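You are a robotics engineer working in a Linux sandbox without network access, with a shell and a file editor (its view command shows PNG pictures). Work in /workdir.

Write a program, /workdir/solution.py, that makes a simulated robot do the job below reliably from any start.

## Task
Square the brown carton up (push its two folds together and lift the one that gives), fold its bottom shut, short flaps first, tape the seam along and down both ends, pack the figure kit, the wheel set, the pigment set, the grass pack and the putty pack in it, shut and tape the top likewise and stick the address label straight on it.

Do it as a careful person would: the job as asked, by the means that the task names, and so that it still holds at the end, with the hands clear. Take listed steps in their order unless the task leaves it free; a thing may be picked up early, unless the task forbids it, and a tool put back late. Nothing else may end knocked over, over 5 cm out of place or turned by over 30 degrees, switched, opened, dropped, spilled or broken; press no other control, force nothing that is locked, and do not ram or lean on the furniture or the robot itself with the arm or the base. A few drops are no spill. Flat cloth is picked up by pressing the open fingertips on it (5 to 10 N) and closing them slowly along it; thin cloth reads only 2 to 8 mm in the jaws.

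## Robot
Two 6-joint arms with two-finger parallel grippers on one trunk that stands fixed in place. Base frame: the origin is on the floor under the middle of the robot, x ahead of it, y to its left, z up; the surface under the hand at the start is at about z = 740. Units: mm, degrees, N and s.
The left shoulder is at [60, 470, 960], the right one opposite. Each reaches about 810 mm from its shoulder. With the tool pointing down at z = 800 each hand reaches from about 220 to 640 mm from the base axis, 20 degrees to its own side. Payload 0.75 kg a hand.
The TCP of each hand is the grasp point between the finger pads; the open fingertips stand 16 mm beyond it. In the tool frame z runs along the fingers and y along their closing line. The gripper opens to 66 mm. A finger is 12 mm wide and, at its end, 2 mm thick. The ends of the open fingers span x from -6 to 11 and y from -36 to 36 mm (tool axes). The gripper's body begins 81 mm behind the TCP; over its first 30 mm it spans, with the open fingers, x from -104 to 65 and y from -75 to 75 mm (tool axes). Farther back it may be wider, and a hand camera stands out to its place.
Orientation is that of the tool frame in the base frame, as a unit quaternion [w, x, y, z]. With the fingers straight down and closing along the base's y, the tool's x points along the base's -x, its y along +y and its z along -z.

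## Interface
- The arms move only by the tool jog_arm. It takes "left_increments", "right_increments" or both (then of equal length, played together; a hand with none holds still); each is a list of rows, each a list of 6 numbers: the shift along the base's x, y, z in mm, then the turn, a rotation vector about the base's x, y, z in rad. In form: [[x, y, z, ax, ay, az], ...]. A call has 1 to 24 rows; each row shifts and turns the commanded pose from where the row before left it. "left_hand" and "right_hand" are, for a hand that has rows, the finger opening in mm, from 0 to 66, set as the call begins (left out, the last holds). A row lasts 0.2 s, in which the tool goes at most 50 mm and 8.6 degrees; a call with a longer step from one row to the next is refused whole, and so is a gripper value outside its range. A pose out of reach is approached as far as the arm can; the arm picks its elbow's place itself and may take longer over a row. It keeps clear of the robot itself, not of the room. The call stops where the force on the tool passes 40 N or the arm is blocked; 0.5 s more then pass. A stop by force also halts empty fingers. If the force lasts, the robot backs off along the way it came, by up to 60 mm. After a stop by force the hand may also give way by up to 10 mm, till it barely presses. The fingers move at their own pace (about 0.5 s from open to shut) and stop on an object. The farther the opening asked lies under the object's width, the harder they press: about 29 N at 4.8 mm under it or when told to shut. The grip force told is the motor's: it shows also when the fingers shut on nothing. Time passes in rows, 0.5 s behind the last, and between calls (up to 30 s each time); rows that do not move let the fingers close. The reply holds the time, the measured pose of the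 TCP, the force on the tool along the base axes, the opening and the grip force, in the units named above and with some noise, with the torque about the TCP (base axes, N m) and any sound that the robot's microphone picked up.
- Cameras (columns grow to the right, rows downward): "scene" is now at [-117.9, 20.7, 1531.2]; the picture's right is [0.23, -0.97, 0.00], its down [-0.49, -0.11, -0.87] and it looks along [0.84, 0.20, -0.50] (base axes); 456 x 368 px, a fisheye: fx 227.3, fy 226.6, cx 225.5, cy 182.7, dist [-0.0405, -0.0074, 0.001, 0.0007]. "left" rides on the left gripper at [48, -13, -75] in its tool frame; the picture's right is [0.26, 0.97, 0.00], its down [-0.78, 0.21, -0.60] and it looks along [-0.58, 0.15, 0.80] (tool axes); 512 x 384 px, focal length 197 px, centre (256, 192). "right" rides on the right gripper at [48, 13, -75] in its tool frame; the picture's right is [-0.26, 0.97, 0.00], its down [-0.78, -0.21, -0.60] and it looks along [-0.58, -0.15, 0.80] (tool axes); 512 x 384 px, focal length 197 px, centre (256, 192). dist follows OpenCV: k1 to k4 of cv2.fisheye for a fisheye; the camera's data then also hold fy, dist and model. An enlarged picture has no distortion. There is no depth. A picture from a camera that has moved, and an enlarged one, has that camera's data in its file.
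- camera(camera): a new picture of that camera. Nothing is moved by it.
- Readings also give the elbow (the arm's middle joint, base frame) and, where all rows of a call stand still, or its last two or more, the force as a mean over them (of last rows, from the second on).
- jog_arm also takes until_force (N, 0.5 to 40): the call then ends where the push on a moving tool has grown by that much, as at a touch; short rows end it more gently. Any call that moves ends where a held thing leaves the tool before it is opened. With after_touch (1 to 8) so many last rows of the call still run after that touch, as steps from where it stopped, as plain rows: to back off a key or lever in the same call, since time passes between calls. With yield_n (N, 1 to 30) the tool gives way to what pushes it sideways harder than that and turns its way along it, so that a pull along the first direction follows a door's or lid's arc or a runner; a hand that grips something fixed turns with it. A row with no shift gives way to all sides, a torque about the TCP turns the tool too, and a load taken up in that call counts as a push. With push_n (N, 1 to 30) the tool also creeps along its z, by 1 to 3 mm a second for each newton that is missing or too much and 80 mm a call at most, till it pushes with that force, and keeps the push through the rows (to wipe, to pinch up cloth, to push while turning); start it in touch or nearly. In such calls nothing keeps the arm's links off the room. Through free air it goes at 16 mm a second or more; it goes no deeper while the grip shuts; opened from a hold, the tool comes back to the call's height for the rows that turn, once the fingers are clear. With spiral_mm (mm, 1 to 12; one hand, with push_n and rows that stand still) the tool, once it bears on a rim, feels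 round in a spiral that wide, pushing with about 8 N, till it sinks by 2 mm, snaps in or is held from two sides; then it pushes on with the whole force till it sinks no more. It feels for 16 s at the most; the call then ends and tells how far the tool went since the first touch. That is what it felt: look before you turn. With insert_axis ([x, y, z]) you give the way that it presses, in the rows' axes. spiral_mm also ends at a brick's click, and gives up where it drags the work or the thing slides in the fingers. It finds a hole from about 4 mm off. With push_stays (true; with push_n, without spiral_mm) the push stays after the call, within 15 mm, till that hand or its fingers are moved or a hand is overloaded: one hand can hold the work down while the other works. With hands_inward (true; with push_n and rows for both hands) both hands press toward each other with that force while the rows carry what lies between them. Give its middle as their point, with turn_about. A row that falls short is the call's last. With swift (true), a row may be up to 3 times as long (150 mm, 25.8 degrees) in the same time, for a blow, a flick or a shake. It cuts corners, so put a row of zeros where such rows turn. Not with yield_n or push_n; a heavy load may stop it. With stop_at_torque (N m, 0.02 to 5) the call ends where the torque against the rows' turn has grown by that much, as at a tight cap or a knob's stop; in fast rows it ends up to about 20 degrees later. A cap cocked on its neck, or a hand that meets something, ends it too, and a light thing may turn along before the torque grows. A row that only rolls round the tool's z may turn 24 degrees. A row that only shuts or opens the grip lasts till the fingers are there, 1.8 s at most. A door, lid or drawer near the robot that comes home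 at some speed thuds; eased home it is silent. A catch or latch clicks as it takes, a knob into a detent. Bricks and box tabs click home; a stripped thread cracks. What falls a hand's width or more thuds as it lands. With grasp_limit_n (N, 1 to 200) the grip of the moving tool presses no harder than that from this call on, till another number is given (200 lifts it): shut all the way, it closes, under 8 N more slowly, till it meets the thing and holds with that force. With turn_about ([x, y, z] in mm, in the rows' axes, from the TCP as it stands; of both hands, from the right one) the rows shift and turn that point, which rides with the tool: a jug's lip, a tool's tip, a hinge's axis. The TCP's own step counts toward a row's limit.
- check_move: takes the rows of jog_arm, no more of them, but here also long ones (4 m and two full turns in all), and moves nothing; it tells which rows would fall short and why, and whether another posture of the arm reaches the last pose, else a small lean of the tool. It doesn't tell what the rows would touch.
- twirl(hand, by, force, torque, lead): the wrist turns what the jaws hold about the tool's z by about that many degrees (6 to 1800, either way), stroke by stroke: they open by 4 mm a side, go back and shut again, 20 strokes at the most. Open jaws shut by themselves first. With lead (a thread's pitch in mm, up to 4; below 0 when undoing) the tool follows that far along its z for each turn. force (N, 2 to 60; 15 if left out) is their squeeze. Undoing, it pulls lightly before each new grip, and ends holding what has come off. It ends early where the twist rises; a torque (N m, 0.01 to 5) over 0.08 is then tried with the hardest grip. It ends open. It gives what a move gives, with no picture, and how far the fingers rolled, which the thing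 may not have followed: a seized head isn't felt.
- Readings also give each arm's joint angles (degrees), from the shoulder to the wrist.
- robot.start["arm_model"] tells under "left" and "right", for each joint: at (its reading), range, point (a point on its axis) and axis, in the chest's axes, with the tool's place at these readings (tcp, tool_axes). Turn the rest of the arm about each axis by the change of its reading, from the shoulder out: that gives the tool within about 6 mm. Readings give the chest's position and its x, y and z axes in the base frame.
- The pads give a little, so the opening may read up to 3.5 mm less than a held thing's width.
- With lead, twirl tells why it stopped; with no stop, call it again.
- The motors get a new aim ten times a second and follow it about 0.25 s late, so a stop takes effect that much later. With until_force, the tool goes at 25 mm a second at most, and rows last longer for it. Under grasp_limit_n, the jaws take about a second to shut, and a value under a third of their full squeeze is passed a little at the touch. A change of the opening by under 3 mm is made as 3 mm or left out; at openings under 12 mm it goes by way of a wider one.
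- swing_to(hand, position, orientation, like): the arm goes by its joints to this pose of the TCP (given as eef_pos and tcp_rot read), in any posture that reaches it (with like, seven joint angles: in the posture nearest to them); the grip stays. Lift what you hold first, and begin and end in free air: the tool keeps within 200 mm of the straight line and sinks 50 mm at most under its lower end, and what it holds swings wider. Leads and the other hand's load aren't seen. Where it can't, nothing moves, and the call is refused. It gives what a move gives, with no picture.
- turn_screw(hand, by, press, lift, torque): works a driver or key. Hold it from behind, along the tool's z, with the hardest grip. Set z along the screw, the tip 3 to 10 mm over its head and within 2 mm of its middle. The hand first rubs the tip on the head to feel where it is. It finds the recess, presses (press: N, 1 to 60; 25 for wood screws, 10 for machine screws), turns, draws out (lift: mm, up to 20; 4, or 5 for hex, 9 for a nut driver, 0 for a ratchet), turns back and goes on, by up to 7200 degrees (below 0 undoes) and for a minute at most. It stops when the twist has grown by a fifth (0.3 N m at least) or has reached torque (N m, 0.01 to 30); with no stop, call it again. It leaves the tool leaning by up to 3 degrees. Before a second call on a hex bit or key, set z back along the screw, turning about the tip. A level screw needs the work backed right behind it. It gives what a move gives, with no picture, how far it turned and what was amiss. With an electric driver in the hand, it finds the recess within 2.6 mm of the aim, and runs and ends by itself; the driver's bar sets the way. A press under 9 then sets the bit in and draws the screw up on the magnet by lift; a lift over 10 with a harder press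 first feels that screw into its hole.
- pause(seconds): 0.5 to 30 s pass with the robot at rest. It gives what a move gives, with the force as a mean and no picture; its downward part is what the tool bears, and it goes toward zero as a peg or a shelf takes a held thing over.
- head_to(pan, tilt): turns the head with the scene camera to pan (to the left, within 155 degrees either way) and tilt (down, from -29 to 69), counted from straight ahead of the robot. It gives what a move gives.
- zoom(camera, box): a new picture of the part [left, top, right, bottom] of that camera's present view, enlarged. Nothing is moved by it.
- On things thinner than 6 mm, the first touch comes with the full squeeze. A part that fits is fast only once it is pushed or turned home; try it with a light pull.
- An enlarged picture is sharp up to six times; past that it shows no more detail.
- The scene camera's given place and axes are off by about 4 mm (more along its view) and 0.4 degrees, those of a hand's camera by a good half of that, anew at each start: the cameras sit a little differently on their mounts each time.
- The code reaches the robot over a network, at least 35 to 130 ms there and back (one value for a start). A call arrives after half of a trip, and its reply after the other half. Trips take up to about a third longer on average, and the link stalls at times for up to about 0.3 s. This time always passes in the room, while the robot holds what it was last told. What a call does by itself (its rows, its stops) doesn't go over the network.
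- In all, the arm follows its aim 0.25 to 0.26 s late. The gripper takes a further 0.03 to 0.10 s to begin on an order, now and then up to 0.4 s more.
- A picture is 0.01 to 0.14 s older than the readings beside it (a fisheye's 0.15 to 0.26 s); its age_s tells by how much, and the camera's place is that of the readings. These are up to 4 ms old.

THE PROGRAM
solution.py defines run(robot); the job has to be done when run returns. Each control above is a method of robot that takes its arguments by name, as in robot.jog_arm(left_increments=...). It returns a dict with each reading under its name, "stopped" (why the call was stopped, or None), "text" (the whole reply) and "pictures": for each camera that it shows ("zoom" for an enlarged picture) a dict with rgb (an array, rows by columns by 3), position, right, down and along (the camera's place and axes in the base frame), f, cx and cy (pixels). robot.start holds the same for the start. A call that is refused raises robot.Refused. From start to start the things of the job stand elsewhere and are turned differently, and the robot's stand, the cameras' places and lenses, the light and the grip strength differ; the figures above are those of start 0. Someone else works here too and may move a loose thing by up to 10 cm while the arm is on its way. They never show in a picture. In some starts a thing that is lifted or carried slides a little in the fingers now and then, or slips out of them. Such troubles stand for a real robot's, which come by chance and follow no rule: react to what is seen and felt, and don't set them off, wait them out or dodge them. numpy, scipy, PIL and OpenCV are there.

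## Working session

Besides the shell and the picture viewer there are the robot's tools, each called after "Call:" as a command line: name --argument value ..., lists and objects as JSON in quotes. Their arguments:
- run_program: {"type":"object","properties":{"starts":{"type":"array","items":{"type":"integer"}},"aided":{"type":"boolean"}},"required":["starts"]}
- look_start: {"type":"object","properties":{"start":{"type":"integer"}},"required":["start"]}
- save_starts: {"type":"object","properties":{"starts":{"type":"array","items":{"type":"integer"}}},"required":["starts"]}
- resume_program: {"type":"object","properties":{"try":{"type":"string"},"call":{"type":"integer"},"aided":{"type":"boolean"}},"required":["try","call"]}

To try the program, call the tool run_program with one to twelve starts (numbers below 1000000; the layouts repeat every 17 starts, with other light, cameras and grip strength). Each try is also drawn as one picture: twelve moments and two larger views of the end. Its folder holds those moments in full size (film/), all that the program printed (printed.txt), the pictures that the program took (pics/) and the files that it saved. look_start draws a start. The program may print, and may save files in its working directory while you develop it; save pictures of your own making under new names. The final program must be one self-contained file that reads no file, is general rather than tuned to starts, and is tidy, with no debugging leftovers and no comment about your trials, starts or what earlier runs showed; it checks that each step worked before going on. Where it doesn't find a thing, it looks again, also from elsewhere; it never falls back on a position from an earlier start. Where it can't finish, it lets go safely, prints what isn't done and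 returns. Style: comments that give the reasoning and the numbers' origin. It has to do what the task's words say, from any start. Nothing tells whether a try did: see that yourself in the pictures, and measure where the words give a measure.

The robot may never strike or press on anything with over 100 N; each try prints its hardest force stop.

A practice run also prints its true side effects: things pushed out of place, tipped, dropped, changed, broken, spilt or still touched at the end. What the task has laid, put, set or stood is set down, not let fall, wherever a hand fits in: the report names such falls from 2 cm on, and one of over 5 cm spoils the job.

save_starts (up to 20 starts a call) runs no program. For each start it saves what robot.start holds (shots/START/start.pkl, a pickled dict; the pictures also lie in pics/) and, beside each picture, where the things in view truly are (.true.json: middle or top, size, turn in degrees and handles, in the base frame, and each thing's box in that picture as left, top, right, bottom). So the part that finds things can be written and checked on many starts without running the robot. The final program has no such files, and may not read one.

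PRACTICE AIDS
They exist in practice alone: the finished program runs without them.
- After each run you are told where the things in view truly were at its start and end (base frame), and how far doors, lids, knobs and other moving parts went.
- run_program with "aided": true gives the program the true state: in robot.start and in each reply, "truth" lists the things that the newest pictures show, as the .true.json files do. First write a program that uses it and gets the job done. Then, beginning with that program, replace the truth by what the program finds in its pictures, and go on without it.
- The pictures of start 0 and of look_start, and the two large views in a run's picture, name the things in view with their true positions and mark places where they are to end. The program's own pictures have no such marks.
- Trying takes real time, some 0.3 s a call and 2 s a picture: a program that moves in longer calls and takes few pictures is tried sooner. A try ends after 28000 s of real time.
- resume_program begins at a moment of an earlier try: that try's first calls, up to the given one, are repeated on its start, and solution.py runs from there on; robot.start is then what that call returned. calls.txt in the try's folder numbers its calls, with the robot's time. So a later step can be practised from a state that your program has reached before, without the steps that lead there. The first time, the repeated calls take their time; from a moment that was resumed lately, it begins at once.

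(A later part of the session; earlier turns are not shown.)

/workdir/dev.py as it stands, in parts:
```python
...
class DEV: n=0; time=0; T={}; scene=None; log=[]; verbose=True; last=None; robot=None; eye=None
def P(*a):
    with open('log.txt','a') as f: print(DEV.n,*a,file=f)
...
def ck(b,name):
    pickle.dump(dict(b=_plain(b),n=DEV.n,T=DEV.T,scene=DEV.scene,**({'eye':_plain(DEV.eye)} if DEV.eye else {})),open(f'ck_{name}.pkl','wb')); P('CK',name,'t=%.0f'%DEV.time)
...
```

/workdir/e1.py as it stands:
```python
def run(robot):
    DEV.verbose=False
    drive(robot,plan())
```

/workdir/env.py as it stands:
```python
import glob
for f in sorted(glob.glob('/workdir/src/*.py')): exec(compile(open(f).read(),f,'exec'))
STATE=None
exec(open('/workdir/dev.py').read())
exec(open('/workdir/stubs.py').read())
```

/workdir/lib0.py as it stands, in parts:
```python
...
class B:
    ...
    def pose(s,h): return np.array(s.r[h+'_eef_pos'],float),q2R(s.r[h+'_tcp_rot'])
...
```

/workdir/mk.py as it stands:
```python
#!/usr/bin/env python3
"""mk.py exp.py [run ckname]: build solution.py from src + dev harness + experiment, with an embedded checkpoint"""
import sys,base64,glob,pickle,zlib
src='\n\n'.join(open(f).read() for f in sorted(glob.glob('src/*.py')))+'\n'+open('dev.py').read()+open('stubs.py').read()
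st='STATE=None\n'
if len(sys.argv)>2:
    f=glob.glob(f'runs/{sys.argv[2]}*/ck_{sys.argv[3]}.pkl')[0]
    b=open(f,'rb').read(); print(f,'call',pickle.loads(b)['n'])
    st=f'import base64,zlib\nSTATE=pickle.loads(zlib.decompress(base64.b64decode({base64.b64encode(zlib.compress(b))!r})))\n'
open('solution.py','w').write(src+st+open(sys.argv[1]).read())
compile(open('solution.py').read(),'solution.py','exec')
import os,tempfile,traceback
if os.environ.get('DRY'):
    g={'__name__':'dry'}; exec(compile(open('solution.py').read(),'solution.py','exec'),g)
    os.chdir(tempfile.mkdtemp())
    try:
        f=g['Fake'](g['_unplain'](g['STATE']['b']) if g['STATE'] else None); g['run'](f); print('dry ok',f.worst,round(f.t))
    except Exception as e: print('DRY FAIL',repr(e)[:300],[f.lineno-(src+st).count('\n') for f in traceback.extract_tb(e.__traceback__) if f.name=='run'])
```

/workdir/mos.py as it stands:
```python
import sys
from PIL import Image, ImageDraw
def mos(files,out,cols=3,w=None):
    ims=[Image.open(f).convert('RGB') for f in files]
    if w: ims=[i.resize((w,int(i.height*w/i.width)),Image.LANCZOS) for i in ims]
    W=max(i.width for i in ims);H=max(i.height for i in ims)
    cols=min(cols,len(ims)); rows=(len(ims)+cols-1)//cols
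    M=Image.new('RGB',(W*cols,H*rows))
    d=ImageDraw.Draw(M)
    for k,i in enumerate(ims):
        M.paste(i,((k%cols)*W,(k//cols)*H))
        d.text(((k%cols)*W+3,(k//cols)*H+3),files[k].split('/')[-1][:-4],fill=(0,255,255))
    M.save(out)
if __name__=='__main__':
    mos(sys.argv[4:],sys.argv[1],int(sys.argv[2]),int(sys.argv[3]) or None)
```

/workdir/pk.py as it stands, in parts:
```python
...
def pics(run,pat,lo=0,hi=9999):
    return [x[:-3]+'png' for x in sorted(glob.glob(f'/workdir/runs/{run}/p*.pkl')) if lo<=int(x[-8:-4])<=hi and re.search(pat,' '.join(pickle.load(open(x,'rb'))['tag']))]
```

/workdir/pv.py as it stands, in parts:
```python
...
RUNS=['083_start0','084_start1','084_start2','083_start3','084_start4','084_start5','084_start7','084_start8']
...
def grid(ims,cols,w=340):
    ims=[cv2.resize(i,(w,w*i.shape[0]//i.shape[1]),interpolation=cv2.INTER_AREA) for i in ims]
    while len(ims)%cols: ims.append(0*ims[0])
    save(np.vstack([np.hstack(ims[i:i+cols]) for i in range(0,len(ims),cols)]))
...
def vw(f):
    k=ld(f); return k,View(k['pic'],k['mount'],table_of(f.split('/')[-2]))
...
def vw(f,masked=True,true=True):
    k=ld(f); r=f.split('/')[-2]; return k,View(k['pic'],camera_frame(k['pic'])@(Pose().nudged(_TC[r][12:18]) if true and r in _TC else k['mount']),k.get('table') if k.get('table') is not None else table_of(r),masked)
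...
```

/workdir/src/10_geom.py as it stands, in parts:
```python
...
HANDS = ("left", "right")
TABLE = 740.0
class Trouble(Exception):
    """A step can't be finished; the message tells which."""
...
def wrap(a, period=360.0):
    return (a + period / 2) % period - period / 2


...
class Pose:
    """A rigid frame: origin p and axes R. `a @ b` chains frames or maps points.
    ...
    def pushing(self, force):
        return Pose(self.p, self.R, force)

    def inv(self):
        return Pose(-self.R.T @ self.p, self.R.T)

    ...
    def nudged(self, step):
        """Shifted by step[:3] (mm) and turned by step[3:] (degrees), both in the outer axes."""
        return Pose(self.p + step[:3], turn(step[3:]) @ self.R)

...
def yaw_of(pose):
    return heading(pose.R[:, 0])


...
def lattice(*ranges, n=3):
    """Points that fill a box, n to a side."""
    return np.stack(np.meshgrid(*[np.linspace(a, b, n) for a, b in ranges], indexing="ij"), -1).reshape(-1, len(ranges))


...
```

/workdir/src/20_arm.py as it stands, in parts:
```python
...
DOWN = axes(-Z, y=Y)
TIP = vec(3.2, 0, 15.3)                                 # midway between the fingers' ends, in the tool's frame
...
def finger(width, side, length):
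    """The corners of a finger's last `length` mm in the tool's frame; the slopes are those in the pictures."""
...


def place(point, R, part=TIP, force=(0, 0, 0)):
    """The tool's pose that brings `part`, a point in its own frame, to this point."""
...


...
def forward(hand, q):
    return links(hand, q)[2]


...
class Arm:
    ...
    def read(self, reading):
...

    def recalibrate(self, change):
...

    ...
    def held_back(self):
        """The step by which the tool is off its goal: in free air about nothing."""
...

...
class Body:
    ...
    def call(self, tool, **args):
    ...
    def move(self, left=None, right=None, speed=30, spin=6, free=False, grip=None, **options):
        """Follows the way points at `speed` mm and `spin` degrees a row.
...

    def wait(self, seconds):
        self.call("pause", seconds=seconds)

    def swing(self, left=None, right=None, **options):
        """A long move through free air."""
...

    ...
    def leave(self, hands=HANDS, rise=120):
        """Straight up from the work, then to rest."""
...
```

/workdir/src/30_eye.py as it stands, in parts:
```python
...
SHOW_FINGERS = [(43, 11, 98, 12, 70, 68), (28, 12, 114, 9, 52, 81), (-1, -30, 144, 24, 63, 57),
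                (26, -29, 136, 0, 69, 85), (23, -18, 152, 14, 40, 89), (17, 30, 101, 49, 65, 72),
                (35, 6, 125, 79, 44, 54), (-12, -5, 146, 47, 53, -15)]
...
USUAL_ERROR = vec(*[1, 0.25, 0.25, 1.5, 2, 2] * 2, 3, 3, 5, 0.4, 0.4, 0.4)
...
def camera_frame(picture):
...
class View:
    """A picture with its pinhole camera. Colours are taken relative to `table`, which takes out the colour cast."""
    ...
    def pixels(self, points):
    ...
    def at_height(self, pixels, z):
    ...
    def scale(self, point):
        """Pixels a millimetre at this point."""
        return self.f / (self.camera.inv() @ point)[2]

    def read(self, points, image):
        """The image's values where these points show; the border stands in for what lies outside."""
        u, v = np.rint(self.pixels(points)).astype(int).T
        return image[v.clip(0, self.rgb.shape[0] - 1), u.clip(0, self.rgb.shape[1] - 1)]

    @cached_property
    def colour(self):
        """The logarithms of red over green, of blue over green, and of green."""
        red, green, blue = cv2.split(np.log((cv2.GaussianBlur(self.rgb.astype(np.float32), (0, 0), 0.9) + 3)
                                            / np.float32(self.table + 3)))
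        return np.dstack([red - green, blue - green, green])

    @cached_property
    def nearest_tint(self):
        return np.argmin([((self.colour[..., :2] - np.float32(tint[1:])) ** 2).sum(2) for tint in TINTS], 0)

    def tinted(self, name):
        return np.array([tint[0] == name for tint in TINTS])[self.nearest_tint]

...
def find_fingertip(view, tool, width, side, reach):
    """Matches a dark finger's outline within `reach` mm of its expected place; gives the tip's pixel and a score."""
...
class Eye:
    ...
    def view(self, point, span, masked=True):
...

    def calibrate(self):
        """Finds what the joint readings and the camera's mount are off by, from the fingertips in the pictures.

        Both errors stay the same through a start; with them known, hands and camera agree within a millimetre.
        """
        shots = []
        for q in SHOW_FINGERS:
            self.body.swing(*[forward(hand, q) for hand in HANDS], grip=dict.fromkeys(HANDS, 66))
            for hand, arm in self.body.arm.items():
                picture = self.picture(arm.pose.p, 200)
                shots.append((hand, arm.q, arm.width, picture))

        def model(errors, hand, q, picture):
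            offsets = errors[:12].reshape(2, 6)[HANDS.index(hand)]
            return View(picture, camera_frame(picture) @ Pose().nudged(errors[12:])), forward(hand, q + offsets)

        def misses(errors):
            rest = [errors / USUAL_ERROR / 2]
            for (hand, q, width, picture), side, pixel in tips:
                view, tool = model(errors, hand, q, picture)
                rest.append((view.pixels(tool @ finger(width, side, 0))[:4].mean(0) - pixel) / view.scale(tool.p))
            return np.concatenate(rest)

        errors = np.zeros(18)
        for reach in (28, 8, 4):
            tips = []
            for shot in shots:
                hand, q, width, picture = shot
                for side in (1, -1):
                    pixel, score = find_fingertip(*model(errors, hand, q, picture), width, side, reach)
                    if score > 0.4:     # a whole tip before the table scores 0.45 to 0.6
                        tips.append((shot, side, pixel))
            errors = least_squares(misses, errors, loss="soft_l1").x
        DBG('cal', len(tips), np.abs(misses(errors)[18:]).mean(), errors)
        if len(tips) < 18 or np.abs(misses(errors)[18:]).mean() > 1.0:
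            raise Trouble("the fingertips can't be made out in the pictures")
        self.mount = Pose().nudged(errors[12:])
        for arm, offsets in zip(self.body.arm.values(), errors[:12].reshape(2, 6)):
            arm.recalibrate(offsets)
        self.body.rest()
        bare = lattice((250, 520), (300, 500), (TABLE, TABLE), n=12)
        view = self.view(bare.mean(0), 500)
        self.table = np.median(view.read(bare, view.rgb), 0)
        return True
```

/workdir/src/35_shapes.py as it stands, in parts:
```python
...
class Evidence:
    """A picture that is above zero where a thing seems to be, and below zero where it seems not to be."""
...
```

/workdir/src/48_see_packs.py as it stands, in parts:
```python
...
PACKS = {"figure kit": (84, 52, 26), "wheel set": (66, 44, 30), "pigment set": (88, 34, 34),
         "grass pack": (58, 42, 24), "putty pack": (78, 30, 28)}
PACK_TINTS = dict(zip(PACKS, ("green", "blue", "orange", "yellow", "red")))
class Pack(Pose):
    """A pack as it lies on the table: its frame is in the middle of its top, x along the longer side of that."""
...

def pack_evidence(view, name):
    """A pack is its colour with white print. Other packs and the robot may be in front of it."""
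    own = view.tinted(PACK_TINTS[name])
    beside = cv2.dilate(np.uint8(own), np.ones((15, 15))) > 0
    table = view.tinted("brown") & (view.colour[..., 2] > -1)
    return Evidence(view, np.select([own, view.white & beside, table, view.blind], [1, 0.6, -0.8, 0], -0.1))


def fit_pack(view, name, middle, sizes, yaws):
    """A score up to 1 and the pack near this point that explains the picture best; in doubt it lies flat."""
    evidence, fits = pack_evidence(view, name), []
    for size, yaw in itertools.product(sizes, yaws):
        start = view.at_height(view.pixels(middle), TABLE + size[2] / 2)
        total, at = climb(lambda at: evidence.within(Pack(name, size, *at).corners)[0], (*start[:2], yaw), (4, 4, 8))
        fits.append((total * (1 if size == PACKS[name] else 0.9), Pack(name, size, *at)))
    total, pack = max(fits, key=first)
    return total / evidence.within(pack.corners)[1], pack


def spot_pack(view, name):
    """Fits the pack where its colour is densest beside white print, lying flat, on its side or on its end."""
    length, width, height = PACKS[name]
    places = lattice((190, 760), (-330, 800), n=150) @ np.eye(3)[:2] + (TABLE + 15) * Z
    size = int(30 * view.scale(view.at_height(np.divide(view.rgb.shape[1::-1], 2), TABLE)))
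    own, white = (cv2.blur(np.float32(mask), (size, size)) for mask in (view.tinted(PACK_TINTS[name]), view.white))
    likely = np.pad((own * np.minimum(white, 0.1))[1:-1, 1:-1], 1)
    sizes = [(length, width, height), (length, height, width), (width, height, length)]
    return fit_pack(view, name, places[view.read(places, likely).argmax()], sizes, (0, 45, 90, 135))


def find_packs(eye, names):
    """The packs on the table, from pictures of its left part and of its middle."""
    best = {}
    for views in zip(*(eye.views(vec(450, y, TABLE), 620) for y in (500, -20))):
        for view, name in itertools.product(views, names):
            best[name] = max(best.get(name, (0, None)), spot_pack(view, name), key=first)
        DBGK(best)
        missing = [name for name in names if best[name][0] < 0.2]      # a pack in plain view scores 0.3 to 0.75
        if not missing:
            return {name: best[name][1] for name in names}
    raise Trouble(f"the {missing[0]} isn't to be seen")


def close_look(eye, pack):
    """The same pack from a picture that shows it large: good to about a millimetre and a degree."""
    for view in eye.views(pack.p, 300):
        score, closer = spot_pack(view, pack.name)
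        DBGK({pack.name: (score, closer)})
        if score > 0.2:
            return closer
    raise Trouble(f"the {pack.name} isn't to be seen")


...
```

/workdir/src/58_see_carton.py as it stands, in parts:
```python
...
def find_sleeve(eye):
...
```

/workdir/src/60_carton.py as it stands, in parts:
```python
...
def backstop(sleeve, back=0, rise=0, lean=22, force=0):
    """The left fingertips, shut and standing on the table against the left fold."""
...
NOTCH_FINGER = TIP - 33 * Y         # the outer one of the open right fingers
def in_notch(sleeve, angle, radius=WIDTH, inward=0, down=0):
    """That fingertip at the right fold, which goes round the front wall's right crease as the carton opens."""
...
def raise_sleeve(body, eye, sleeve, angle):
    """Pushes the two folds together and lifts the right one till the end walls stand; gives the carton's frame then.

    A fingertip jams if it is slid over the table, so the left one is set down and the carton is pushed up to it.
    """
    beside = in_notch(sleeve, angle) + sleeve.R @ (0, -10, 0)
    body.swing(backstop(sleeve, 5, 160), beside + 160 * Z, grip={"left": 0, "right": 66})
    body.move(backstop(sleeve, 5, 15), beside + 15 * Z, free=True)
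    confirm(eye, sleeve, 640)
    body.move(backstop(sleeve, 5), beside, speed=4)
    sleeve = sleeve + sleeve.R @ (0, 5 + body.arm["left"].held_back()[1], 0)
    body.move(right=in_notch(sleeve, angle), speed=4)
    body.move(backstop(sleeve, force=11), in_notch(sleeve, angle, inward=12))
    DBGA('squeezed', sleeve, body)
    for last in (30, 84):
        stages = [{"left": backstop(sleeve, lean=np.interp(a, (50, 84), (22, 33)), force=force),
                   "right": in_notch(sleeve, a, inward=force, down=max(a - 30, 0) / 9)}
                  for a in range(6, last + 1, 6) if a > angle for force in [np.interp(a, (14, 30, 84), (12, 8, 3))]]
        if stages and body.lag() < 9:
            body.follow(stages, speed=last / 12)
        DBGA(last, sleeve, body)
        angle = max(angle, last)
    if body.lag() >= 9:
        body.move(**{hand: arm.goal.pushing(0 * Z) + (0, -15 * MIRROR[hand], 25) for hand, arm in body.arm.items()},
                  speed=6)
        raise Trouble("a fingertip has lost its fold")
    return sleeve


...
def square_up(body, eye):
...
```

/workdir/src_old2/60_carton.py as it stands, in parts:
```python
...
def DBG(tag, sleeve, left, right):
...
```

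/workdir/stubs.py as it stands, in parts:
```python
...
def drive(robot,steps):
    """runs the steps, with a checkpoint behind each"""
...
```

```bash
cd /workdir; for r in 081 082 083 084; do N=400 ./G $r 'squeezed| 30 L| 84 L|lost'; done
```

```text
== 081_start6
== 082_start6
== 083_start0
167 squeezed L [-0.6 114.1 2.1] [-0.7 -0.5 0.2] [1.3 9.2 5.2] R [-1.3 -259.7 8.8] [-1.5 0.3 -1. ] [-6.9 -16.9 2.9]
168 Q squeezed [344.0, 26.0, 742.0] -91.0 0 bw=178.0 lw=2.0
170 30 L [-0.7 113.8 2.2] [-0.7 -0.8 0.3] [-2.5 9.1 2.8] R [-1.7 -240. 79.4] [-1.6 -0.2 -0. ] [-0.4 -7.4 -6.1]
173 84 L [1. 113. 3.3] [1. -1.2 0.5] [1.7 1.9 7.4] R [-0.5 -127.2 154.4] [-0.6 -1.7 0.9] [-7. -10.5 2.1]
== 083_start3
165 squeezed L [0.2 114.3 2.3] [0.2 -0.3 0.4] [-0.1 10.6 7.1] R [1.8 -261.5 10. ] [1.8 -1.5 0.2] [-4.5 -16.2 3.3]
166 Q squeezed [340.0, 25.0, 742.0] -89.0 0 bw=178.0 lw=2.0
168 30 L [0.2 114.5 2.3] [0.2 -0.2 0.4] [2.6 6.2 5.9] R [3.9 -241.7 81. ] [3.9 -1.7 1.5] [1.3 -7.7 -5.4]
171 84 L [-0.5 113.3 2.8] [-0.5 -0.9 0.1] [1. 0.7 6.5] R [-1.9 -124.4 153.2] [-2.1 1.3 -0.6] [-7.3 -9.3 2.4]
== 084_start1
187 squeezed L [2.1 112.3 4.6] [1.7 -2.1 2.5] [3.9 7. 2.8] R [-0.8 -261.9 8.2] [-0.9 -1.9 -1.7] [-5.2 -18.4 6.1]
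188 Q squeezed [345.0, 24.0, 742.0] -92.0 0 bw=178.0 lw=2.0
190 30 L [2. 112.5 5.1] [1.6 -1.9 3.1] [-0.7 7.3 3.8] R [0.9 -242.5 78.7] [0.6 -2.6 -0.8] [-0.8 -10.5 -5.3]
193 84 L [3.8 113.5 5.4] [3.4 -0.6 2.4] [0. 4.6 12.2] R [1.4 -125.2 155.6] [1.1 0.2 2.2] [-5.2 -9.6 5.7]
== 084_start2
167 squeezed L [0.2 113.3 2.6] [0.1 -1.3 0.7] [1.8 9. 2.1] R [-0.2 -261.5 9. ] [-0.2 -1.5 -0.8] [-4.9 -15.6 5.8]
168 Q squeezed [345.0, 28.0, 742.0] -92.0 0 bw=178.0 lw=2.0
170 30 L [-0.4 114. 2.2] [-0.4 -0.7 0.3] [3.4 6.9 3.9] R [0.2 -241.4 79.8] [0.1 -1.4 0.2] [0.9 -8. -5.8]
173 84 L [1.5 111.8 3.1] [1.4 -2.4 0.4] [1.4 2.3 6.7] R [0.3 -126.2 153.9] [0.1 -0.4 0.2] [-4.3 -10.3 2.9]
== 084_start4
176 squeezed L [-1.8 114.4 0.7] [-1.8 -0.3 -1.2] [0. 9.2 0.7] R [0. -259.8 9.4] [-0.3 0.3 -0.4] [-6.4 -15.1 5.3]
177 Q squeezed [342.0, 29.0, 742.0] -90.0 0 bw=178.0 lw=2.0
179 30 L [-1.8 115.7 0.2] [-1.8 1. -1.7] [-0.9 9.5 2.5] R [6.4 -251. 77. ] [6.5 -10.7 -3. ] [0.8 -12.7 -6.1]
180 84 L [-1.8 115.7 0.2] [-1.8 1. -1.7] [-0.9 9.5 2.5] R [6.4 -251. 77. ] [6.5 -10.7 -3. ] [0.8 -12.7 -6.1]
182 TROUBLE square_up a fingertip has lost its fold ['raise_sleeve:704']
195 squeezed L [-1.2 114.4 0.2] [-1.2 -0.3 -1.7] [2.5 9.4 5.5] R [1.6 -259.3 10.1] [1.2 0.6 0.4] [-6.3 -16.7 3.2]
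196 Q squeezed [340.0, 37.0, 742.0] -90.0 0 bw=178.0 lw=2.0
198 30 L [-0.6 114.3 0.9] [-0.6 -0.4 -1. ] [0.1 10.1 9.1] R [1.7 -240.8 79. ] [1.5 -0.9 -0.4] [0.8 -7.6 -4.9]
201 84 L [-1.1 112.8 1.7] [-1. -1.4 -1. ] [0.1 0.9 6.3] R [-0.6 -125.9 152.3] [-0.8 -0.2 -1.4] [-6.3 -10. 0.7]
== 084_start5
166 squeezed L [-0.6 113.6 2.7] [-0.6 -1. 0.8] [-0.7 12.5 11.4] R [-0.1 -259.8 9.6] [-0.4 0.2 -0.2] [-5.3 -15.4 5.6]
167 Q squeezed None None None bw=178.0 lw=2.0
169 30 L [-0.1 113. 3.1] [-0.1 -1.7 1.3] [-2.9 11. 10.9] R [-0.3 -240.7 79.4] [-0.4 -0.6 -0.2] [-0.2 -8.9 -5.9]
172 84 L [0.7 112.9 4.1] [0.7 -1.3 1.3] [-0.9 2.6 8.5] R [-1.2 -126.6 153.5] [-1.2 -0.8 -0.3] [-6.2 -9. 1.9]
== 084_start7
181 squeezed L [-3.6 114.5 0.3] [-3.4 -0.1 -1.6] [4.5 6.6 3.5] R [-0.2 -260.3 7. ] [-0.4 -0.3 -2.9] [-6.2 -17.1 2.1]
182 Q squeezed [342.0, 24.0, 742.0] -90.0 0 bw=178.0 lw=2.0
184 30 L [-3. 114.8 -0. ] [-2.9 0.1 -1.9] [4. 3.3 4.4] R [0.5 -240.6 77.3] [0.4 -0.6 -2.3] [-1.4 -7.1 -6.4]
187 84 L [-3. 113.2 1.4] [-2.8 -1. -1.3] [1.1 0.1 4.5] R [-1.4 -127.6 150.3] [-1.5 -1.8 -3.5] [-6.9 -10.6 0. ]
== 084_start8
194 squeezed L [-0.4 114.4 1. ] [-0.4 -0.3 -0.8] [3.6 6.6 2.4] R [1.8 -259.3 9.4] [1.7 0.5 -0.3] [-4.6 -15.7 2.7]
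195 Q squeezed [342.0, 24.0, 742.0] -91.0 0 bw=178.0 lw=2.0
197 30 L [-9.5 105.9 1.6] [-9.4 -8.7 -0.3] [-2.6 1.2 -0.5] R [-6.6 -227. 81.3] [-7.4 12.6 2.2] [0.6 0.5 -7.4]
198 84 L [-9.5 105.9 1.6] [-9.4 -8.7 -0.3] [-2.6 1.2 -0.5] R [-6.6 -227. 81.3] [-7.4 12.6 2.2] [0.6 0.5 -7.4]
200 TROUBLE square_up a fingertip has lost its fold ['raise_sleeve:704']
224 squeezed L [-0.2 114.2 1.4] [-0.2 -0.4 -0.5] [3.6 8.4 8.3] R [2.3 -260. 9.2] [2.1 0.1 -0.6] [-0.2 -13.6 2.7]
225 Q squeezed [337.0, 27.0, 742.0] -89.0 0 bw=178.0 lw=2.0
227 30 L [-0.1 115. 1.1] [-0.2 0.4 -0.8] [1. 9.1 9. ] R [5.9 -250.9 77.9] [6.3 -10.5 -2. ] [-0.2 -15.3 -5. ]
228 84 L [-0.1 115. 1.1] [-0.2 0.4 -0.8] [1. 9.1 9. ] R [5.9 -250.9 77.9] [6.3 -10.5 -2. ] [-0.2 -15.3 -5. ]
230 TROUBLE square_up a fingertip has lost its fold ['raise_sleeve:704']
243 squeezed L [-1.1 114.1 0.9] [-1.1 -0.6 -0.9] [0.6 9.9 4.6] R [1.5 -260.4 8.3] [1.5 -0.4 -1.5] [-0.6 -14.1 2.1]
244 Q squeezed [333.0, 35.0, 742.0] -90.0 0 bw=178.0 lw=2.0
246 30 L [-0.8 114.1 0.9] [-0.9 -0.5 -0.9] [-0.6 6.4 3.1] R [0.9 -239.6 79.4] [0.7 0.3 -0.1] [0.4 -7.4 -5.9]
249 84 L [-0.5 113.3 1.9] [-0.4 -0.9 -0.8] [0.9 -1.3 4.5] R [-1.4 -125.3 150.8] [-1.5 0.5 -3.1] [-5.9 -9. 0.6]
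```

```bash
cd /workdir; cat pk.py pv.py; ls runs/085_start1/film | head -20
```

```text
import sys,glob,pickle,re; sys.path.insert(0,'/workdir')
from mos import mos
def pics(run,pat,lo=0,hi=9999):
    return [x[:-3]+'png' for x in sorted(glob.glob(f'/workdir/runs/{run}/p*.pkl')) if lo<=int(x[-8:-4])<=hi and re.search(pat,' '.join(pickle.load(open(x,'rb'))['tag']))]
exec(open('/workdir/env.py').read())
from pk import *
def ld(f):
    k=pickle.load(open(f[:-3]+'pkl','rb')); k['pic']['rgb']=cv2.imread(f)[...,::-1].copy()
    for a in('position','right','down','along'): k['pic'][a]=np.array(k['pic'][a],float)
    k['T']={t['name']:t for t in k['truth']}; k['f']=f
    k['mount']=Pose(*k['mount']) if k.get('mount') else Pose()
    return k
def samp(v,pts):
    p=np.round(v.pixels(np.array(pts))).astype(int); ok=(p>=0).all(1)&(p<456).all(1)
    return np.median(v.rgb[p[ok,1],p[ok,0]].astype(float),0)
RUNS=['083_start0','084_start1','084_start2','083_start3','084_start4','084_start5','084_start7','084_start8']
def save(im,n='a'): cv2.imwrite(f'/workdir/v/{n}.png',np.ascontiguousarray(im[...,::-1]))
def grid(ims,cols,w=340):
    ims=[cv2.resize(i,(w,w*i.shape[0]//i.shape[1]),interpolation=cv2.INTER_AREA) for i in ims]
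    while len(ims)%cols: ims.append(0*ims[0])
    save(np.vstack([np.hstack(ims[i:i+cols]) for i in range(0,len(ims),cols)]))
_TB={}
def table_of(r):
    if r not in _TB:
        k=ld(pics(r,'find_packs')[0]); _TB[r]=samp(View(k['pic'],camera_frame(k['pic'])@k['mount']),lattice((250,520),(300,500),(740,740),n=12))
    return _TB[r]
def vw(f):
    k=ld(f); return k,View(k['pic'],k['mount'],table_of(f.split('/')[-2]))
def over(v,pose,parts,box=None,S=3,edges=False,slack=.7):
    im=v.rgb.copy()
    if edges: im[(v.to_edge==0).any(0)]=(255,255,255)
    im=cv2.resize(im,None,fx=S,fy=S,interpolation=cv2.INTER_CUBIC); p,d=sketch(v,pose,parts,5); s=[v.support(pose@p[i:i+1],d[i:i+1]@pose.R.T,slack)[0] for i in range(len(p))]; px=(v.pixels(pose@p)+.5)*S
    for (a,b),c in zip(px,s): cv2.circle(im,(int(a),int(b)),2,(0,255,0) if c>.1 else (255,0,0) if c!=0 else (0,0,255),-1)
    c=(px.min(0)+px.max(0))/2; h=np.ptp(px,axis=0).max()/2+20
    return cv2.warpAffine(im,np.float32([[1,0,h-c[0]],[0,1,h-c[1]]]),(int(2*h),int(2*h)))
_TC=pickle.load(open('/workdir/v/true_cal.pkl','rb'))
def vw(f,masked=True,true=True):
    k=ld(f); r=f.split('/')[-2]; return k,View(k['pic'],camera_frame(k['pic'])@(Pose().nudged(_TC[r][12:18]) if true and r in _TC else k['mount']),k.get('table') if k.get('table') is not None else table_of(r),masked)
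class OEye:
    """offline eye that always shows one stored picture"""
    def __init__(s,f,true=True): s.f=f; s.true=true; s.k=ld(f); DEV.T=s.k['T']
    def view(s,p,span,masked=True): return vw(s.f,masked,s.true)[1]
    def views(s,p,span,masked=True): yield s.view(p,span,masked)
def P(*a): print(*a)
00_0s.png
01_19s.png
02_45s.png
03_80s.png
04_106s.png
05_138s.png
06_173s.png
07_216s.png
08_273s.png
09_380s.png
10_475s.png
11_578s.png
```

```bash
cd /workdir; cat > t.py <<'E'
exec(open('pv.py').read())
fs=pics('085_start0','find_packs')[:6]; print(fs)
k,v=vw(fs[1],true=False)
print(v.table)
t=k['T']['pigment set']; pk=Pack('pigment set',PACKS['pigment set'],*t['centre'][:2],t['yaw'])
u,w=v.pixels(pk.p).astype(int); r=40
lab=np.array([(150,100,50),(128,128,128),(0,200,0),(0,120,0),(0,0,255),(255,128,0),(255,80,0),(255,255,0),(200,200,0),(255,0,0)],np.uint8)[v.nearest_tint]
c=lambda i:cv2.resize(i[max(w-r,0):w+r,max(u-r,0):u+r],(400,400),interpolation=cv2.INTER_NEAREST)
for nm,pts in (('top',lattice((-40,40),(-14,14),(0,0),n=7)),('s1',lattice((-40,40),(-17,-17),(-30,-4),n=5)),('s2',lattice((-44,-44),(-14,14),(-30,-4),n=5))):
    col=v.read(pk@pts,v.colour); print(nm,np.percentile(col,[20,50,80],axis=0).round(2).tolist())
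grid([c(v.rgb),c(lab)],2,400)
E
python3 t.py
```

```text
['/workdir/runs/085_start0/p0039.png', '/workdir/runs/085_start0/p0040.png', '/workdir/runs/085_start0/p0041.png', '/workdir/runs/085_start0/p0042.png', '/workdir/runs/085_start0/p0045.png', '/workdir/runs/085_start0/p0049.png']
[171.  141.5 101.5]
top [[-0.12, -0.39, -0.2], [0.1, 0.0, -0.01], [0.31, 0.26, 0.3]]
s1 [[-0.0, -0.45, -0.83], [0.15, -0.06, -0.45], [0.33, 0.1, -0.24]]
s2 [[0.21, -0.44, -0.71], [0.35, -0.35, -0.6], [0.42, -0.11, -0.26]]
```

View /workdir/v/a.png

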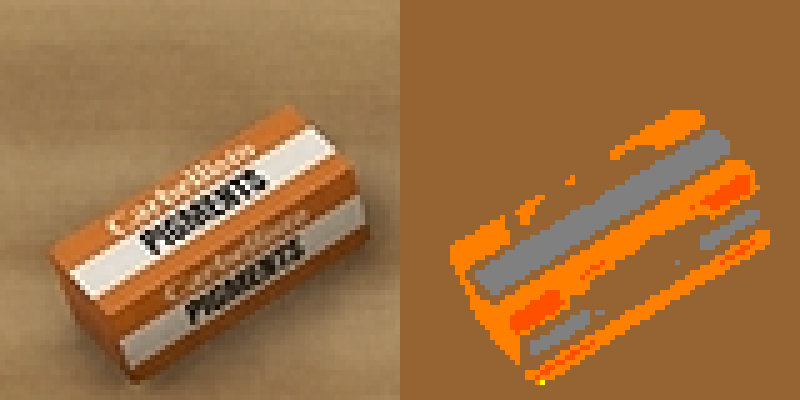

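```bash
cd /workdir; python3 - <<'E'
s=open('src/48_see_packs.py').read()
old=s[s.index('def pack_evidence'):s.index('def fit_pack')]
new='''def pack_evidence(view, name):
    """A pack is its colour with white print, and blends of both between. Other things may be in front of it."""
    own = view.tinted(PACK_TINTS[name])
    brush = cv2.getStructuringElement(cv2.MORPH_ELLIPSE, (int(8 * view.table_scale) * 2 + 1,) * 2)
    white = view.white & (cv2.dilate(np.uint8(own), brush) > 0)
    between = cv2.morphologyEx(np.uint8(own | white), cv2.MORPH_CLOSE, brush) > 0
    table = view.tinted("brown") & (view.colour[..., 2] > -1)
    return Evidence(view, np.select([own, white, between, table, view.blind], [1, 0.6, 0.2, -0.8, 0], -0.1))


'''
s=s.replace(old,new).replace("size = int(30 * view.scale(view.at_height(np.divide(view.rgb.shape[1::-1], 2), TABLE)))","size = int(30 * view.table_scale)")
open('src/48_see_packs.py','w').write(s)
s=open('src/30_eye.py').read()
s=s.replace('''    def read(self, points, image):''','''    @cached_property
    def table_scale(self):
        """The same where the picture's middle meets the table."""
        return self.scale(self.at_height(np.divide(self.rgb.shape[1::-1], 2), TABLE))

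    def read(self, points, image):''')
open('src/30_eye.py','w').write(s)
E
cat env.py; cat > t.py <<'E'
exec(open('pv.py').read())
import collections
R=collections.defaultdict(list)
for r in RUNS+['085_start0','085_start1']:
    fs=pics(r,'find_packs'); fs=fs[:6]+fs[8:24:3] if r!='085_start0' else fs[:6]
    for f in fs:
        k,v=vw(f)
        for n in PACKS:
            s,p=spot_pack(v,n); t=k['T'].get(n)
            if t and np.linalg.norm(p.p[:2]-t['centre'][:2])<25:
                R[n,'ok'].append((s,*(p.p[:2]-t['centre'][:2]),wrap(yaw_of(p)-t['yaw'],180),p.size==PACKS[n]))
            else:
                R[n,'no'].append(s)
                if s>.15: print(f[14:],n,round(s,2),p.p.round(),p.size,t and t['centre'])
for n in PACKS:
    a=np.array(R[n,'ok']); print(n,len(a),np.round(np.percentile(a[:,0],[0,5,50,100])*100),a[:,1:4].mean(0),a[:,1:4].std(0),np.abs(a[:,3]).max(),a[:,4].mean(),'no',len(R[n,'no']),np.round(max(R[n,'no']),2))
E
time python3 t.py
```

```text
import glob
for f in sorted(glob.glob('/workdir/src/*.py')): exec(compile(open(f).read(),f,'exec'))
STATE=None
exec(open('/workdir/dev.py').read())
exec(open('/workdir/stubs.py').read())
084_start8/p0562.png pigment set 0.19 [374. -16. 774.] (88, 34, 34) [357.0, 3.0, 763.0]
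085_start0/p0045.png figure kit 0.21 [318. 144. 766.] (84, 52, 26) [318.0, 117.0, 753.0]
085_start1/p0137.png putty pack 0.21 [675. -84. 768.] (78, 30, 28) [421.0, 436.0, 754.0]
figure kit 68 [21. 23. 50. 77.] [1.5 2.3 5.2] [ 7.4  3.4 23.4] 89.0 0.9558823529411765 no 6 0.21
wheel set 65 [25. 28. 57. 72.] [4.2 3.3 1. ] [2.9 3.1 2.2] 7.0 1.0 no 9 0.04
pigment set 53 [-20. -19.   6.  68.] [-0.6  2.7  6.8] [ 3.5  5.9 11.9] 71.0 0.9811320754716981 no 21 0.19
grass pack 68 [-7.  4. 24. 62.] [-0.3  2.9 -0.6] [ 3.5  3.8 19.2] 90.0 0.8823529411764706 no 6 0.04
putty pack 68 [-22.  -3.  29.  74.] [0.5 1.6 2.3] [3.4 3.8 8.9] 26.0 0.8235294117647058 no 6 0.21
real	0m42.488s
user	0m42.177s
sys	0m0.254s
```

```bash
cd /workdir; cat > e2.py <<'E'
def lw(b):
    r=b.call('zoom',camera='scene',box=[130,60,330,260]); T={t['name']:t for t in r['truth']}; c=T.get('brown carton',{})
    return c.get('centre'),c.get('tilt'),[t['now'] for n,t in T.items() if n.endswith('left wall')]
def exp(b,eye):
    square_up(b,eye); ck(b,'dragged')
    sleeve=find_sleeve(eye); angle=2
    beside = in_notch(sleeve, angle) + sleeve.R @ (0, -10, 0)
    b.swing(backstop(sleeve, 5, 160), beside + 160 * Z, grip={"left": 0, "right": 66})
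    b.move(backstop(sleeve, 5, 15), beside + 15 * Z, free=True)
    b.move(backstop(sleeve, 5), beside, speed=4)
    sleeve = sleeve + sleeve.R @ (0, 5 + b.arm["left"].held_back()[1], 0)
    R=b.arm['right']; L=b.arm['left']; loc=lambda:sleeve.inv()@(R.pose@NOTCH_FINGER)
    b.move(right=[beside-9.7*Z,(beside-9.7*Z).pushing(-6*Z)],speed=3); P('table',loc(),sleeve.inv()@(L.pose@TIP)); z0=loc()[2]
    b.move(right=beside+8*Z,speed=4)
    for F in(12,20):
      for dz in(0,2,4,6,-2):
        up=dz*Z
        b.move(backstop(sleeve),beside+sleeve.R@(0,5,0)+up,speed=4,free=False)
        b.move(right=in_notch(sleeve, angle)+up, speed=4); z1=loc()
        b.move(backstop(sleeve, force=F-1), in_notch(sleeve, angle, inward=F)+up); z2=loc(); a0=lw(b)
        b.move(right=[in_notch(sleeve,a,inward=F)+up for a in(6,10)],speed=2.5); 
        P('F',F,'dz',dz,'z %.1f %.1f'%(z1[2]-z0,z2[2]-z0),'y %.1f'%z2[1],a0,'->',loc(),lw(b),'L',sleeve.inv()@(L.pose@TIP))
        b.move(backstop(sleeve),in_notch(sleeve,2,inward=3)+up,speed=5)
        b.move(right=beside+sleeve.R@(0,5,0)+up,speed=4)
def run(robot):
    DEV.verbose=False
    drive(robot,[exp])
E
python3 mk.py e2.py 085_start1 s01_clear_packs
```

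```text
runs/085_start1/ck_s01_clear_packs.pkl call 137
```

Call:
resume_program --try "085_start1" --call 137 --aided true

```text
start 1: the program ran to its end; ended at 336 s after 99 calls; force stops 0; side effects: show carton back is still touched; picture: runs/086_start1/film.png
truly, at the start (base frame, mm): brown carton middle [296.0, -192.0, 742.0], turned -74.0 degrees; figure kit middle [328.0, 159.0, 753.0], turned 107.0 degrees; brown carton inside top [257.0, -203.0, 819.0], turned -74.0 degrees; wheel set middle [406.0, 25.0, 755.0], turned -173.0 degrees; pigment set middle [435.0, 175.0, 757.0], turned 162.0 degrees; grass pack middle [490.0, 75.0, 752.0], turned -94.0 degrees; putty pack middle [569.0, 68.0, 754.0], turned 56.0 degrees; address label middle [582.0, -83.0, 815.0], turned -117.0 degrees; brown carton left top flap middle [363.0, -137.0, 748.0], turned to 0.0 degrees (shut 90.0, open 0.0); brown carton front top flap middle [376.0, -169.0, 742.0], turned to -0.0 degrees (shut 90.0, open 0.0); brown carton left wall middle [286.0, -159.0, 748.0], turned to 2.0 degrees (shut 90.0, open 0.0); brown carton back top flap middle [418.0, -313.0, 751.0], turned to 0.0 degrees (shut 90.0, open 0.0); brown carton back wall middle [337.0, -336.0, 751.0], turned to 178.0 degrees (shut 90.0, open 0.0); brown carton left bottom flap middle [209.0, -181.0, 748.0], turned to 0.0 degrees (shut 90.0, open 0.0); brown carton front bottom flap middle [215.0, -216.0, 742.0], turned to -0.0 degrees (shut 90.0, open 0.0); brown carton back bottom flap middle [256.0, -360.0, 751.0], turned to 0.0 degrees (shut 90.0, open 0.0)
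truly, at the end (base frame, mm): brown carton middle [332.0, -12.0, 746.0], turned -87.0 degrees; figure kit middle [424.0, 556.0, 753.0], turned 179.0 degrees; brown carton inside top [293.0, -16.0, 822.0], turned -87.0 degrees; wheel set middle [540.0, 366.0, 755.0], turned 180.0 degrees; pigment set middle [543.0, 605.0, 757.0], turned 180.0 degrees; grass pack middle [542.0, 486.0, 752.0], turned 0.0 degrees; putty pack middle [421.0, 436.0, 754.0], turned 179.0 degrees; address label middle [582.0, -83.0, 815.0], turned -117.0 degrees; brown carton back wall middle [340.0, -161.0, 749.0], turned to 178.0 degrees (shut 90.0, open 0.0); brown carton back bottom flap middle [256.0, -166.0, 749.0], turned to 0.0 degrees (shut 90.0, open 0.0); brown carton back top flap middle [424.0, -157.0, 749.0], turned to 0.0 degrees (shut 90.0, open 0.0); brown carton left wall middle [331.0, 23.0, 753.0], turned to 2.0 degrees (shut 90.0, open 0.0); brown carton left bottom flap middle [251.0, 19.0, 753.0], turned to 0.0 degrees (shut 90.0, open 0.0); brown carton left top flap middle [411.0, 27.0, 753.0], turned to 0.0 degrees (shut 90.0, open 0.0); brown carton front bottom flap middle [249.0, -16.0, 746.0], turned to 0.0 degrees (shut 90.0, open 0.0); brown carton front top flap middle [416.0, -7.0, 746.0], turned to 0.1 degrees (shut 90.0, open 0.0)
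truly, parts that move: brown carton left top flap turns from 90 (shut) to 0 (open) degrees: 0 at the start, 0 to 0 on the way, 0 at the end; brown carton front top flap turns from 90 (shut) to 0 (open) degrees: -0 at the start, -0 to 0.1 on the way, 0.1 at the end; brown carton left wall turns from 90 (shut) to 0 (open) degrees: 2 at the start, 2 to 8.7 on the way, 2 at the end; brown carton back top flap turns from 90 (shut) to 0 (open) degrees: 0 at the start, 0 to 0 on the way, 0 at the end; brown carton back wall turns from 90 (shut) to 0 (open) degrees: 178 at the start, 171.3 to 178 on the way, 178 at the end; brown carton left bottom flap turns from 90 (shut) to 0 (open) degrees: 0 at the start, 0 to 0 on the way, 0 at the end; brown carton front bottom flap turns from 90 (shut) to 0 (open) degrees: -0 at the start, -0 to -0 on the way, 0 at the end; brown carton back bottom flap turns from 90 (shut) to 0 (open) degrees: 0 at the start, 0 to 0 on the way, 0 at the end
```

```bash
cd /workdir; W=250 ./G 086
```

```text
== 086_start1
138 see carton 0.13 2 [310. -189. 740.] 16.5 err [13.6 2.7] 0.5 
139 see carton 0.13 2 [309. -189. 740.] 16.7 err [13.1 2.7] 0.7 
143 confirm carton 0.08 0.08 [-0.9 -0.7 -0.4]
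148 CK dragged t=222
150 see carton 0.13 2 [341. 25. 740.] 0.6 err [11.3 6.2] 0.6 
151 see carton 0.12 2 [341. 25. 740.] 0.5 err [11.3 6.1] 0.5 
155 table [-1. -275. 3.4] [0.6 114.2 5.1]
162 F 12 dz 0 z 4.6 4.7 y -259.6 ([331.0, 25.0, 742.0], 0, [2.0]) -> [-3.2 -259.4 25.3] ([331.0, 25.0, 747.0], 3, [2.0]) L [1.4 113.5 4.9]
170 F 12 dz 2 z 7.2 7.5 y -260.9 ([332.0, 24.0, 742.0], 0, [2.0]) -> [-3.3 -259.2 27.7] ([331.0, 24.0, 742.0], 0, [8.6]) L [2.1 112.8 4.7]
178 F 12 dz 4 z 9.4 9.3 y -261.3 ([332.0, 24.0, 742.0], 0, [2.0]) -> [-2.8 -259.9 30.2] ([331.0, 23.0, 742.0], 0, [8.7]) L [2.7 112.2 5. ]
186 F 12 dz 6 z 11.8 13.4 y -242.9 ([330.0, 10.0, 742.0], 0, [2.0]) -> [-10.9 -240.1 37.9] ([330.0, 10.0, 742.0], 0, [2.0]) L [-11. 99.1 5. ]
194 F 12 dz -2 z 7.1 8.1 y -249.2 ([332.0, 15.0, 746.0], 2, [2.0]) -> [-10.4 -239.7 29.6] ([332.0, 14.0, 746.0], 2, [2.0]) L [-8.5 101.4 5.2]
202 F 20 dz 0 z 8.0 10.0 y -230.7 ([327.0, 0.0, 745.0], 2, [2.0]) -> [-16.8 -227.4 33.3] ([328.0, 0.0, 745.0], 2, [2.0]) L [-22.4 87.6 5.7]
210 F 20 dz 2 z 8.5 11.9 y -230.0 ([333.0, -1.0, 743.0], 1, [2.0]) -> [-17.8 -227. 36.2] ([333.0, -1.0, 742.0], 0, [2.0]) L [-20.5 88.3 5.3]
218 F 20 dz 4 z 8.5 12.5 y -231.7 ([338.0, -2.0, 742.0], 0, [2.0]) -> [-19.1 -228.6 37.6] ([337.0, -3.0, 742.0], 0, [2.0]) L [-22.2 87. 5.5]
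226 F 20 dz 6 z 11.5 15.3 y -230.9 ([336.0, -2.0, 742.0], 0, [2.0]) -> [-17.8 -227.8 39.6] ([336.0, -2.0, 742.0], 0, [2.0]) L [-21.9 88.1 5.2]
234 F 20 dz -2 z 7.7 9.3 y -235.1 ([334.0, 5.0, 746.0], 2, [2.0]) -> [-17.5 -227. 31.5] ([331.0, 0.0, 746.0], 2, [2.0]) L [-22.1 88.2 5. ]
236 CK exp t=336
236 ALL DONE
```

```bash
cd /workdir; cat > t.py <<'E'
exec(open('pv.py').read())
for r in RUNS+['085_start0','085_start1']:
    fs=pics(r,'find_packs')
    for f in fs[:2]:
        k,v=vw(f); o=[]
        for n in PACKS:
            s,p=spot_pack(v,n); t=k['T'].get(n)
            o.append('%.2f%s'%(s,'' if t and np.linalg.norm(p.p[:2]-t['centre'][:2])<25 else '?'))
        print(f[14:],v.table,round(v.table_scale,2),*o)
E
time python3 t.py
```

```text
083_start0/p0038.png [174. 144. 102.] 0.27 0.66 0.62 -0.50? 0.34 0.37
083_start0/p0057.png [174. 144. 102.] 0.27 0.67 0.62 0.06 0.34 0.35
084_start1/p0038.png [183.5 149.  100.5] 0.27 0.53 0.51 0.05 -0.04 0.28
084_start1/p0057.png [183.5 149.  100.5] 0.27 0.55 0.52 0.31 -0.06 0.29
084_start2/p0038.png [146.5 121.   85. ] 0.27 0.29 0.59 -0.24? 0.30 -0.22
084_start2/p0059.png [146.5 121.   85. ] 0.27 0.30 0.25 -0.21? 0.29 -0.21
083_start3/p0038.png [178.5 139.   88. ] 0.27 0.23 0.45 -0.11? 0.09 -0.01
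083_start3/p0057.png [178.5 139.   88. ] 0.27 0.23 0.45 -0.10? 0.13 0.02
084_start4/p0038.png [205. 183. 126.] 0.27 0.45 0.62 0.14 0.25 -0.03
084_start4/p0058.png [205. 183. 126.] 0.27 0.43 0.62 0.13 0.13 -0.03
084_start5/p0038.png [213.5 173.  121. ] 0.27 0.31 0.45 -0.08 0.12 0.14
084_start5/p0059.png [213.5 173.  121. ] 0.27 0.33 0.45 -0.08 0.08 0.16
084_start7/p0038.png [171.5 156.  115. ] 0.27 0.50 0.60 -0.01 0.24 -0.05
084_start7/p0057.png [171.5 156.  115. ] 0.27 0.50 0.59 -0.03 0.18 0.06
084_start8/p0038.png [170.  142.5 101. ] 0.27 0.40 0.43 0.11? 0.18 0.40
084_start8/p0058.png [170.  142.5 101. ] 0.27 0.39 0.43 0.09? 0.45 0.41
085_start0/p0039.png [171.  141.5 101.5] 0.51 0.08? 0.72 0.40 0.04? 0.10?
085_start0/p0040.png [171.  141.5 101.5] 0.65 0.73 0.72 0.51 0.62 0.74
085_start1/p0039.png [183.5 149.  101. ] 0.52 0.23 0.04? 0.19 0.00? 0.06?
085_start1/p0040.png [183.5 149.  101. ] 0.65 0.74 0.71 0.61 0.58 0.70
real	0m11.669s
user	0m11.608s
sys	0m0.179s
```

```bash
cd /workdir; python3 - <<'E'
def sub(f,*pairs):
    s=open(f).read()
    for a,b in pairs:
        assert s.count(a)==1,(f,a,s.count(a)); s=s.replace(a,b)
    open(f,'w').write(s)
import inspect
open('ed.py','w').write('''def sub(f,*pairs):
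    f='/workdir/src/'+f if '/' not in f and f[0].isdigit() else f
    s=open(f).read()
    for a,b in pairs:
        assert s.count(a)==1,(f,a,s.count(a)); s=s.replace(a,b)
    open(f,'w').write(s)
''')
sub('src/48_see_packs.py',("best[name][0] < 0.2]      # a pack in plain view scores 0.3 to 0.75","best[name][0] < 0.3]      # a pack in plain view scores 0.5 to 0.75"),("if score > 0.2:","if score > 0.3:"))
sub('src/20_arm.py',('''    def wait(self, seconds):''','''    def feel_table(self, hand, tool):
        """Presses lightly on the table, which `tool` would just touch if the readings were right. Gives what they are high."""
        self.move(**{hand: [tool + 6 * Z, (tool - 3 * Z).pushing(-5 * Z)]}, speed=3)
        return self.arm[hand].pose.p[2] - tool.p[2]

    def wait(self, seconds):'''))
s=open('src/30_eye.py').read()
old=s[s.index('    def calibrate(self):'):]
new='''    def calibrate(self):
        """Finds what the joint readings and the camera's mount are off by, from the fingertips in the pictures.

        Both errors stay the same through a start; with them known, hands and camera agree within a millimetre.
        They could still be off together, so one touch ties them to the table.
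        """
        body, shots, touches = self.body, [], []
        for q in SHOW_FINGERS:
            body.swing(*[forward(hand, q) for hand in HANDS], grip=dict.fromkeys(HANDS, 66))
            shots += [(hand, arm.q - arm.offset, arm.width, self.picture(arm.pose.p, 200)) for hand, arm in body.arm.items()]

        def model(errors, hand, q, picture):
            offsets = errors[:12].reshape(2, 6)[HANDS.index(hand)]
            return View(picture, camera_frame(picture) @ Pose().nudged(errors[12:])), forward(hand, q + offsets)

        def misses(errors):
            rest = [errors / USUAL_ERROR / 2, [3 * ((forward("left", q + errors[:6]) @ TIP)[2] - TABLE) for q in touches]]
            for (hand, q, width, picture), side, pixel in tips:
                view, tool = model(errors, hand, q, picture)
                rest.append((view.pixels(tool @ finger(width, side, 0))[:4].mean(0) - pixel) / view.scale(tool.p))
            return np.concatenate(rest)

        def refine(errors):
            errors = least_squares(misses, errors, loss="soft_l1").x
            self.mount = Pose().nudged(errors[12:])
            for arm, offsets in zip(body.arm.values(), errors[:12].reshape(2, 6)):
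                arm.recalibrate(offsets - arm.offset)
            return errors

        errors = np.zeros(18)
        for reach in (28, 8, 4):
            tips = []
            for shot, side in itertools.product(shots, (1, -1)):
                hand, q, width, picture = shot
                pixel, score = find_fingertip(*model(errors, hand, q, picture), width, side, reach)
                if score > 0.4:     # a whole tip before the table scores 0.45 to 0.6
                    tips.append((shot, side, pixel))
            errors = refine(errors)
        DBG('cal', len(tips), np.abs(misses(errors)[18:]).mean(), errors)
        if len(tips) < 18 or np.abs(misses(errors)[18:]).mean() > 1.0:
            raise Trouble("the fingertips can't be made out in the pictures")
        body.rest()
        bare = lattice((250, 520), (400, 600), (TABLE, TABLE), n=12)        # the job's things all lie to the right of this
        view = self.view(bare.mean(0), 500)
        self.table = np.median(view.read(bare, view.rgb), 0)
        tool = place(bare.mean(0), DOWN)
        body.swing(left=tool + 40 * Z, grip={"left": 0})
        felt = body.feel_table("left", tool)
        touches.append(body.arm["left"].q - body.arm["left"].offset)
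        body.leave(["left"])
        errors = refine(errors)
        DBG('cal', felt, np.abs(misses(errors)[18:]).mean(), errors)
        return True
'''
open('src/30_eye.py','w').write(s.replace(old,new))
sub('src/60_carton.py',('''    body.move(backstop(sleeve, 5), beside, speed=4)
    sleeve = sleeve + sleeve.R @ (0, 5 + body.arm["left"].held_back()[1], 0)
''','''    if angle < 5:
        # The fold only gives when pushed within 2 mm of its crease, so that height is taken from a touch on the table.
        felt = body.feel_table("right", beside - (beside @ NOTCH_FINGER - sleeve.p)[2] * Z)
        DBG('felt', felt)
        sleeve, beside = sleeve + (felt - 1) * Z, beside + (felt - 1) * Z
    body.move(backstop(sleeve, 5), beside, speed=4)
    body.move(right=beside + 4 * sleeve.R[:, 1], speed=2)
    high = body.arm["right"].held_back()[2]
    DBG('high', high)
    sleeve = sleeve + sleeve.R @ (0, 5 + body.arm["left"].held_back()[1], -high)
'''))
E
python3 mk.py e1.py
```

```text
(no output)
```

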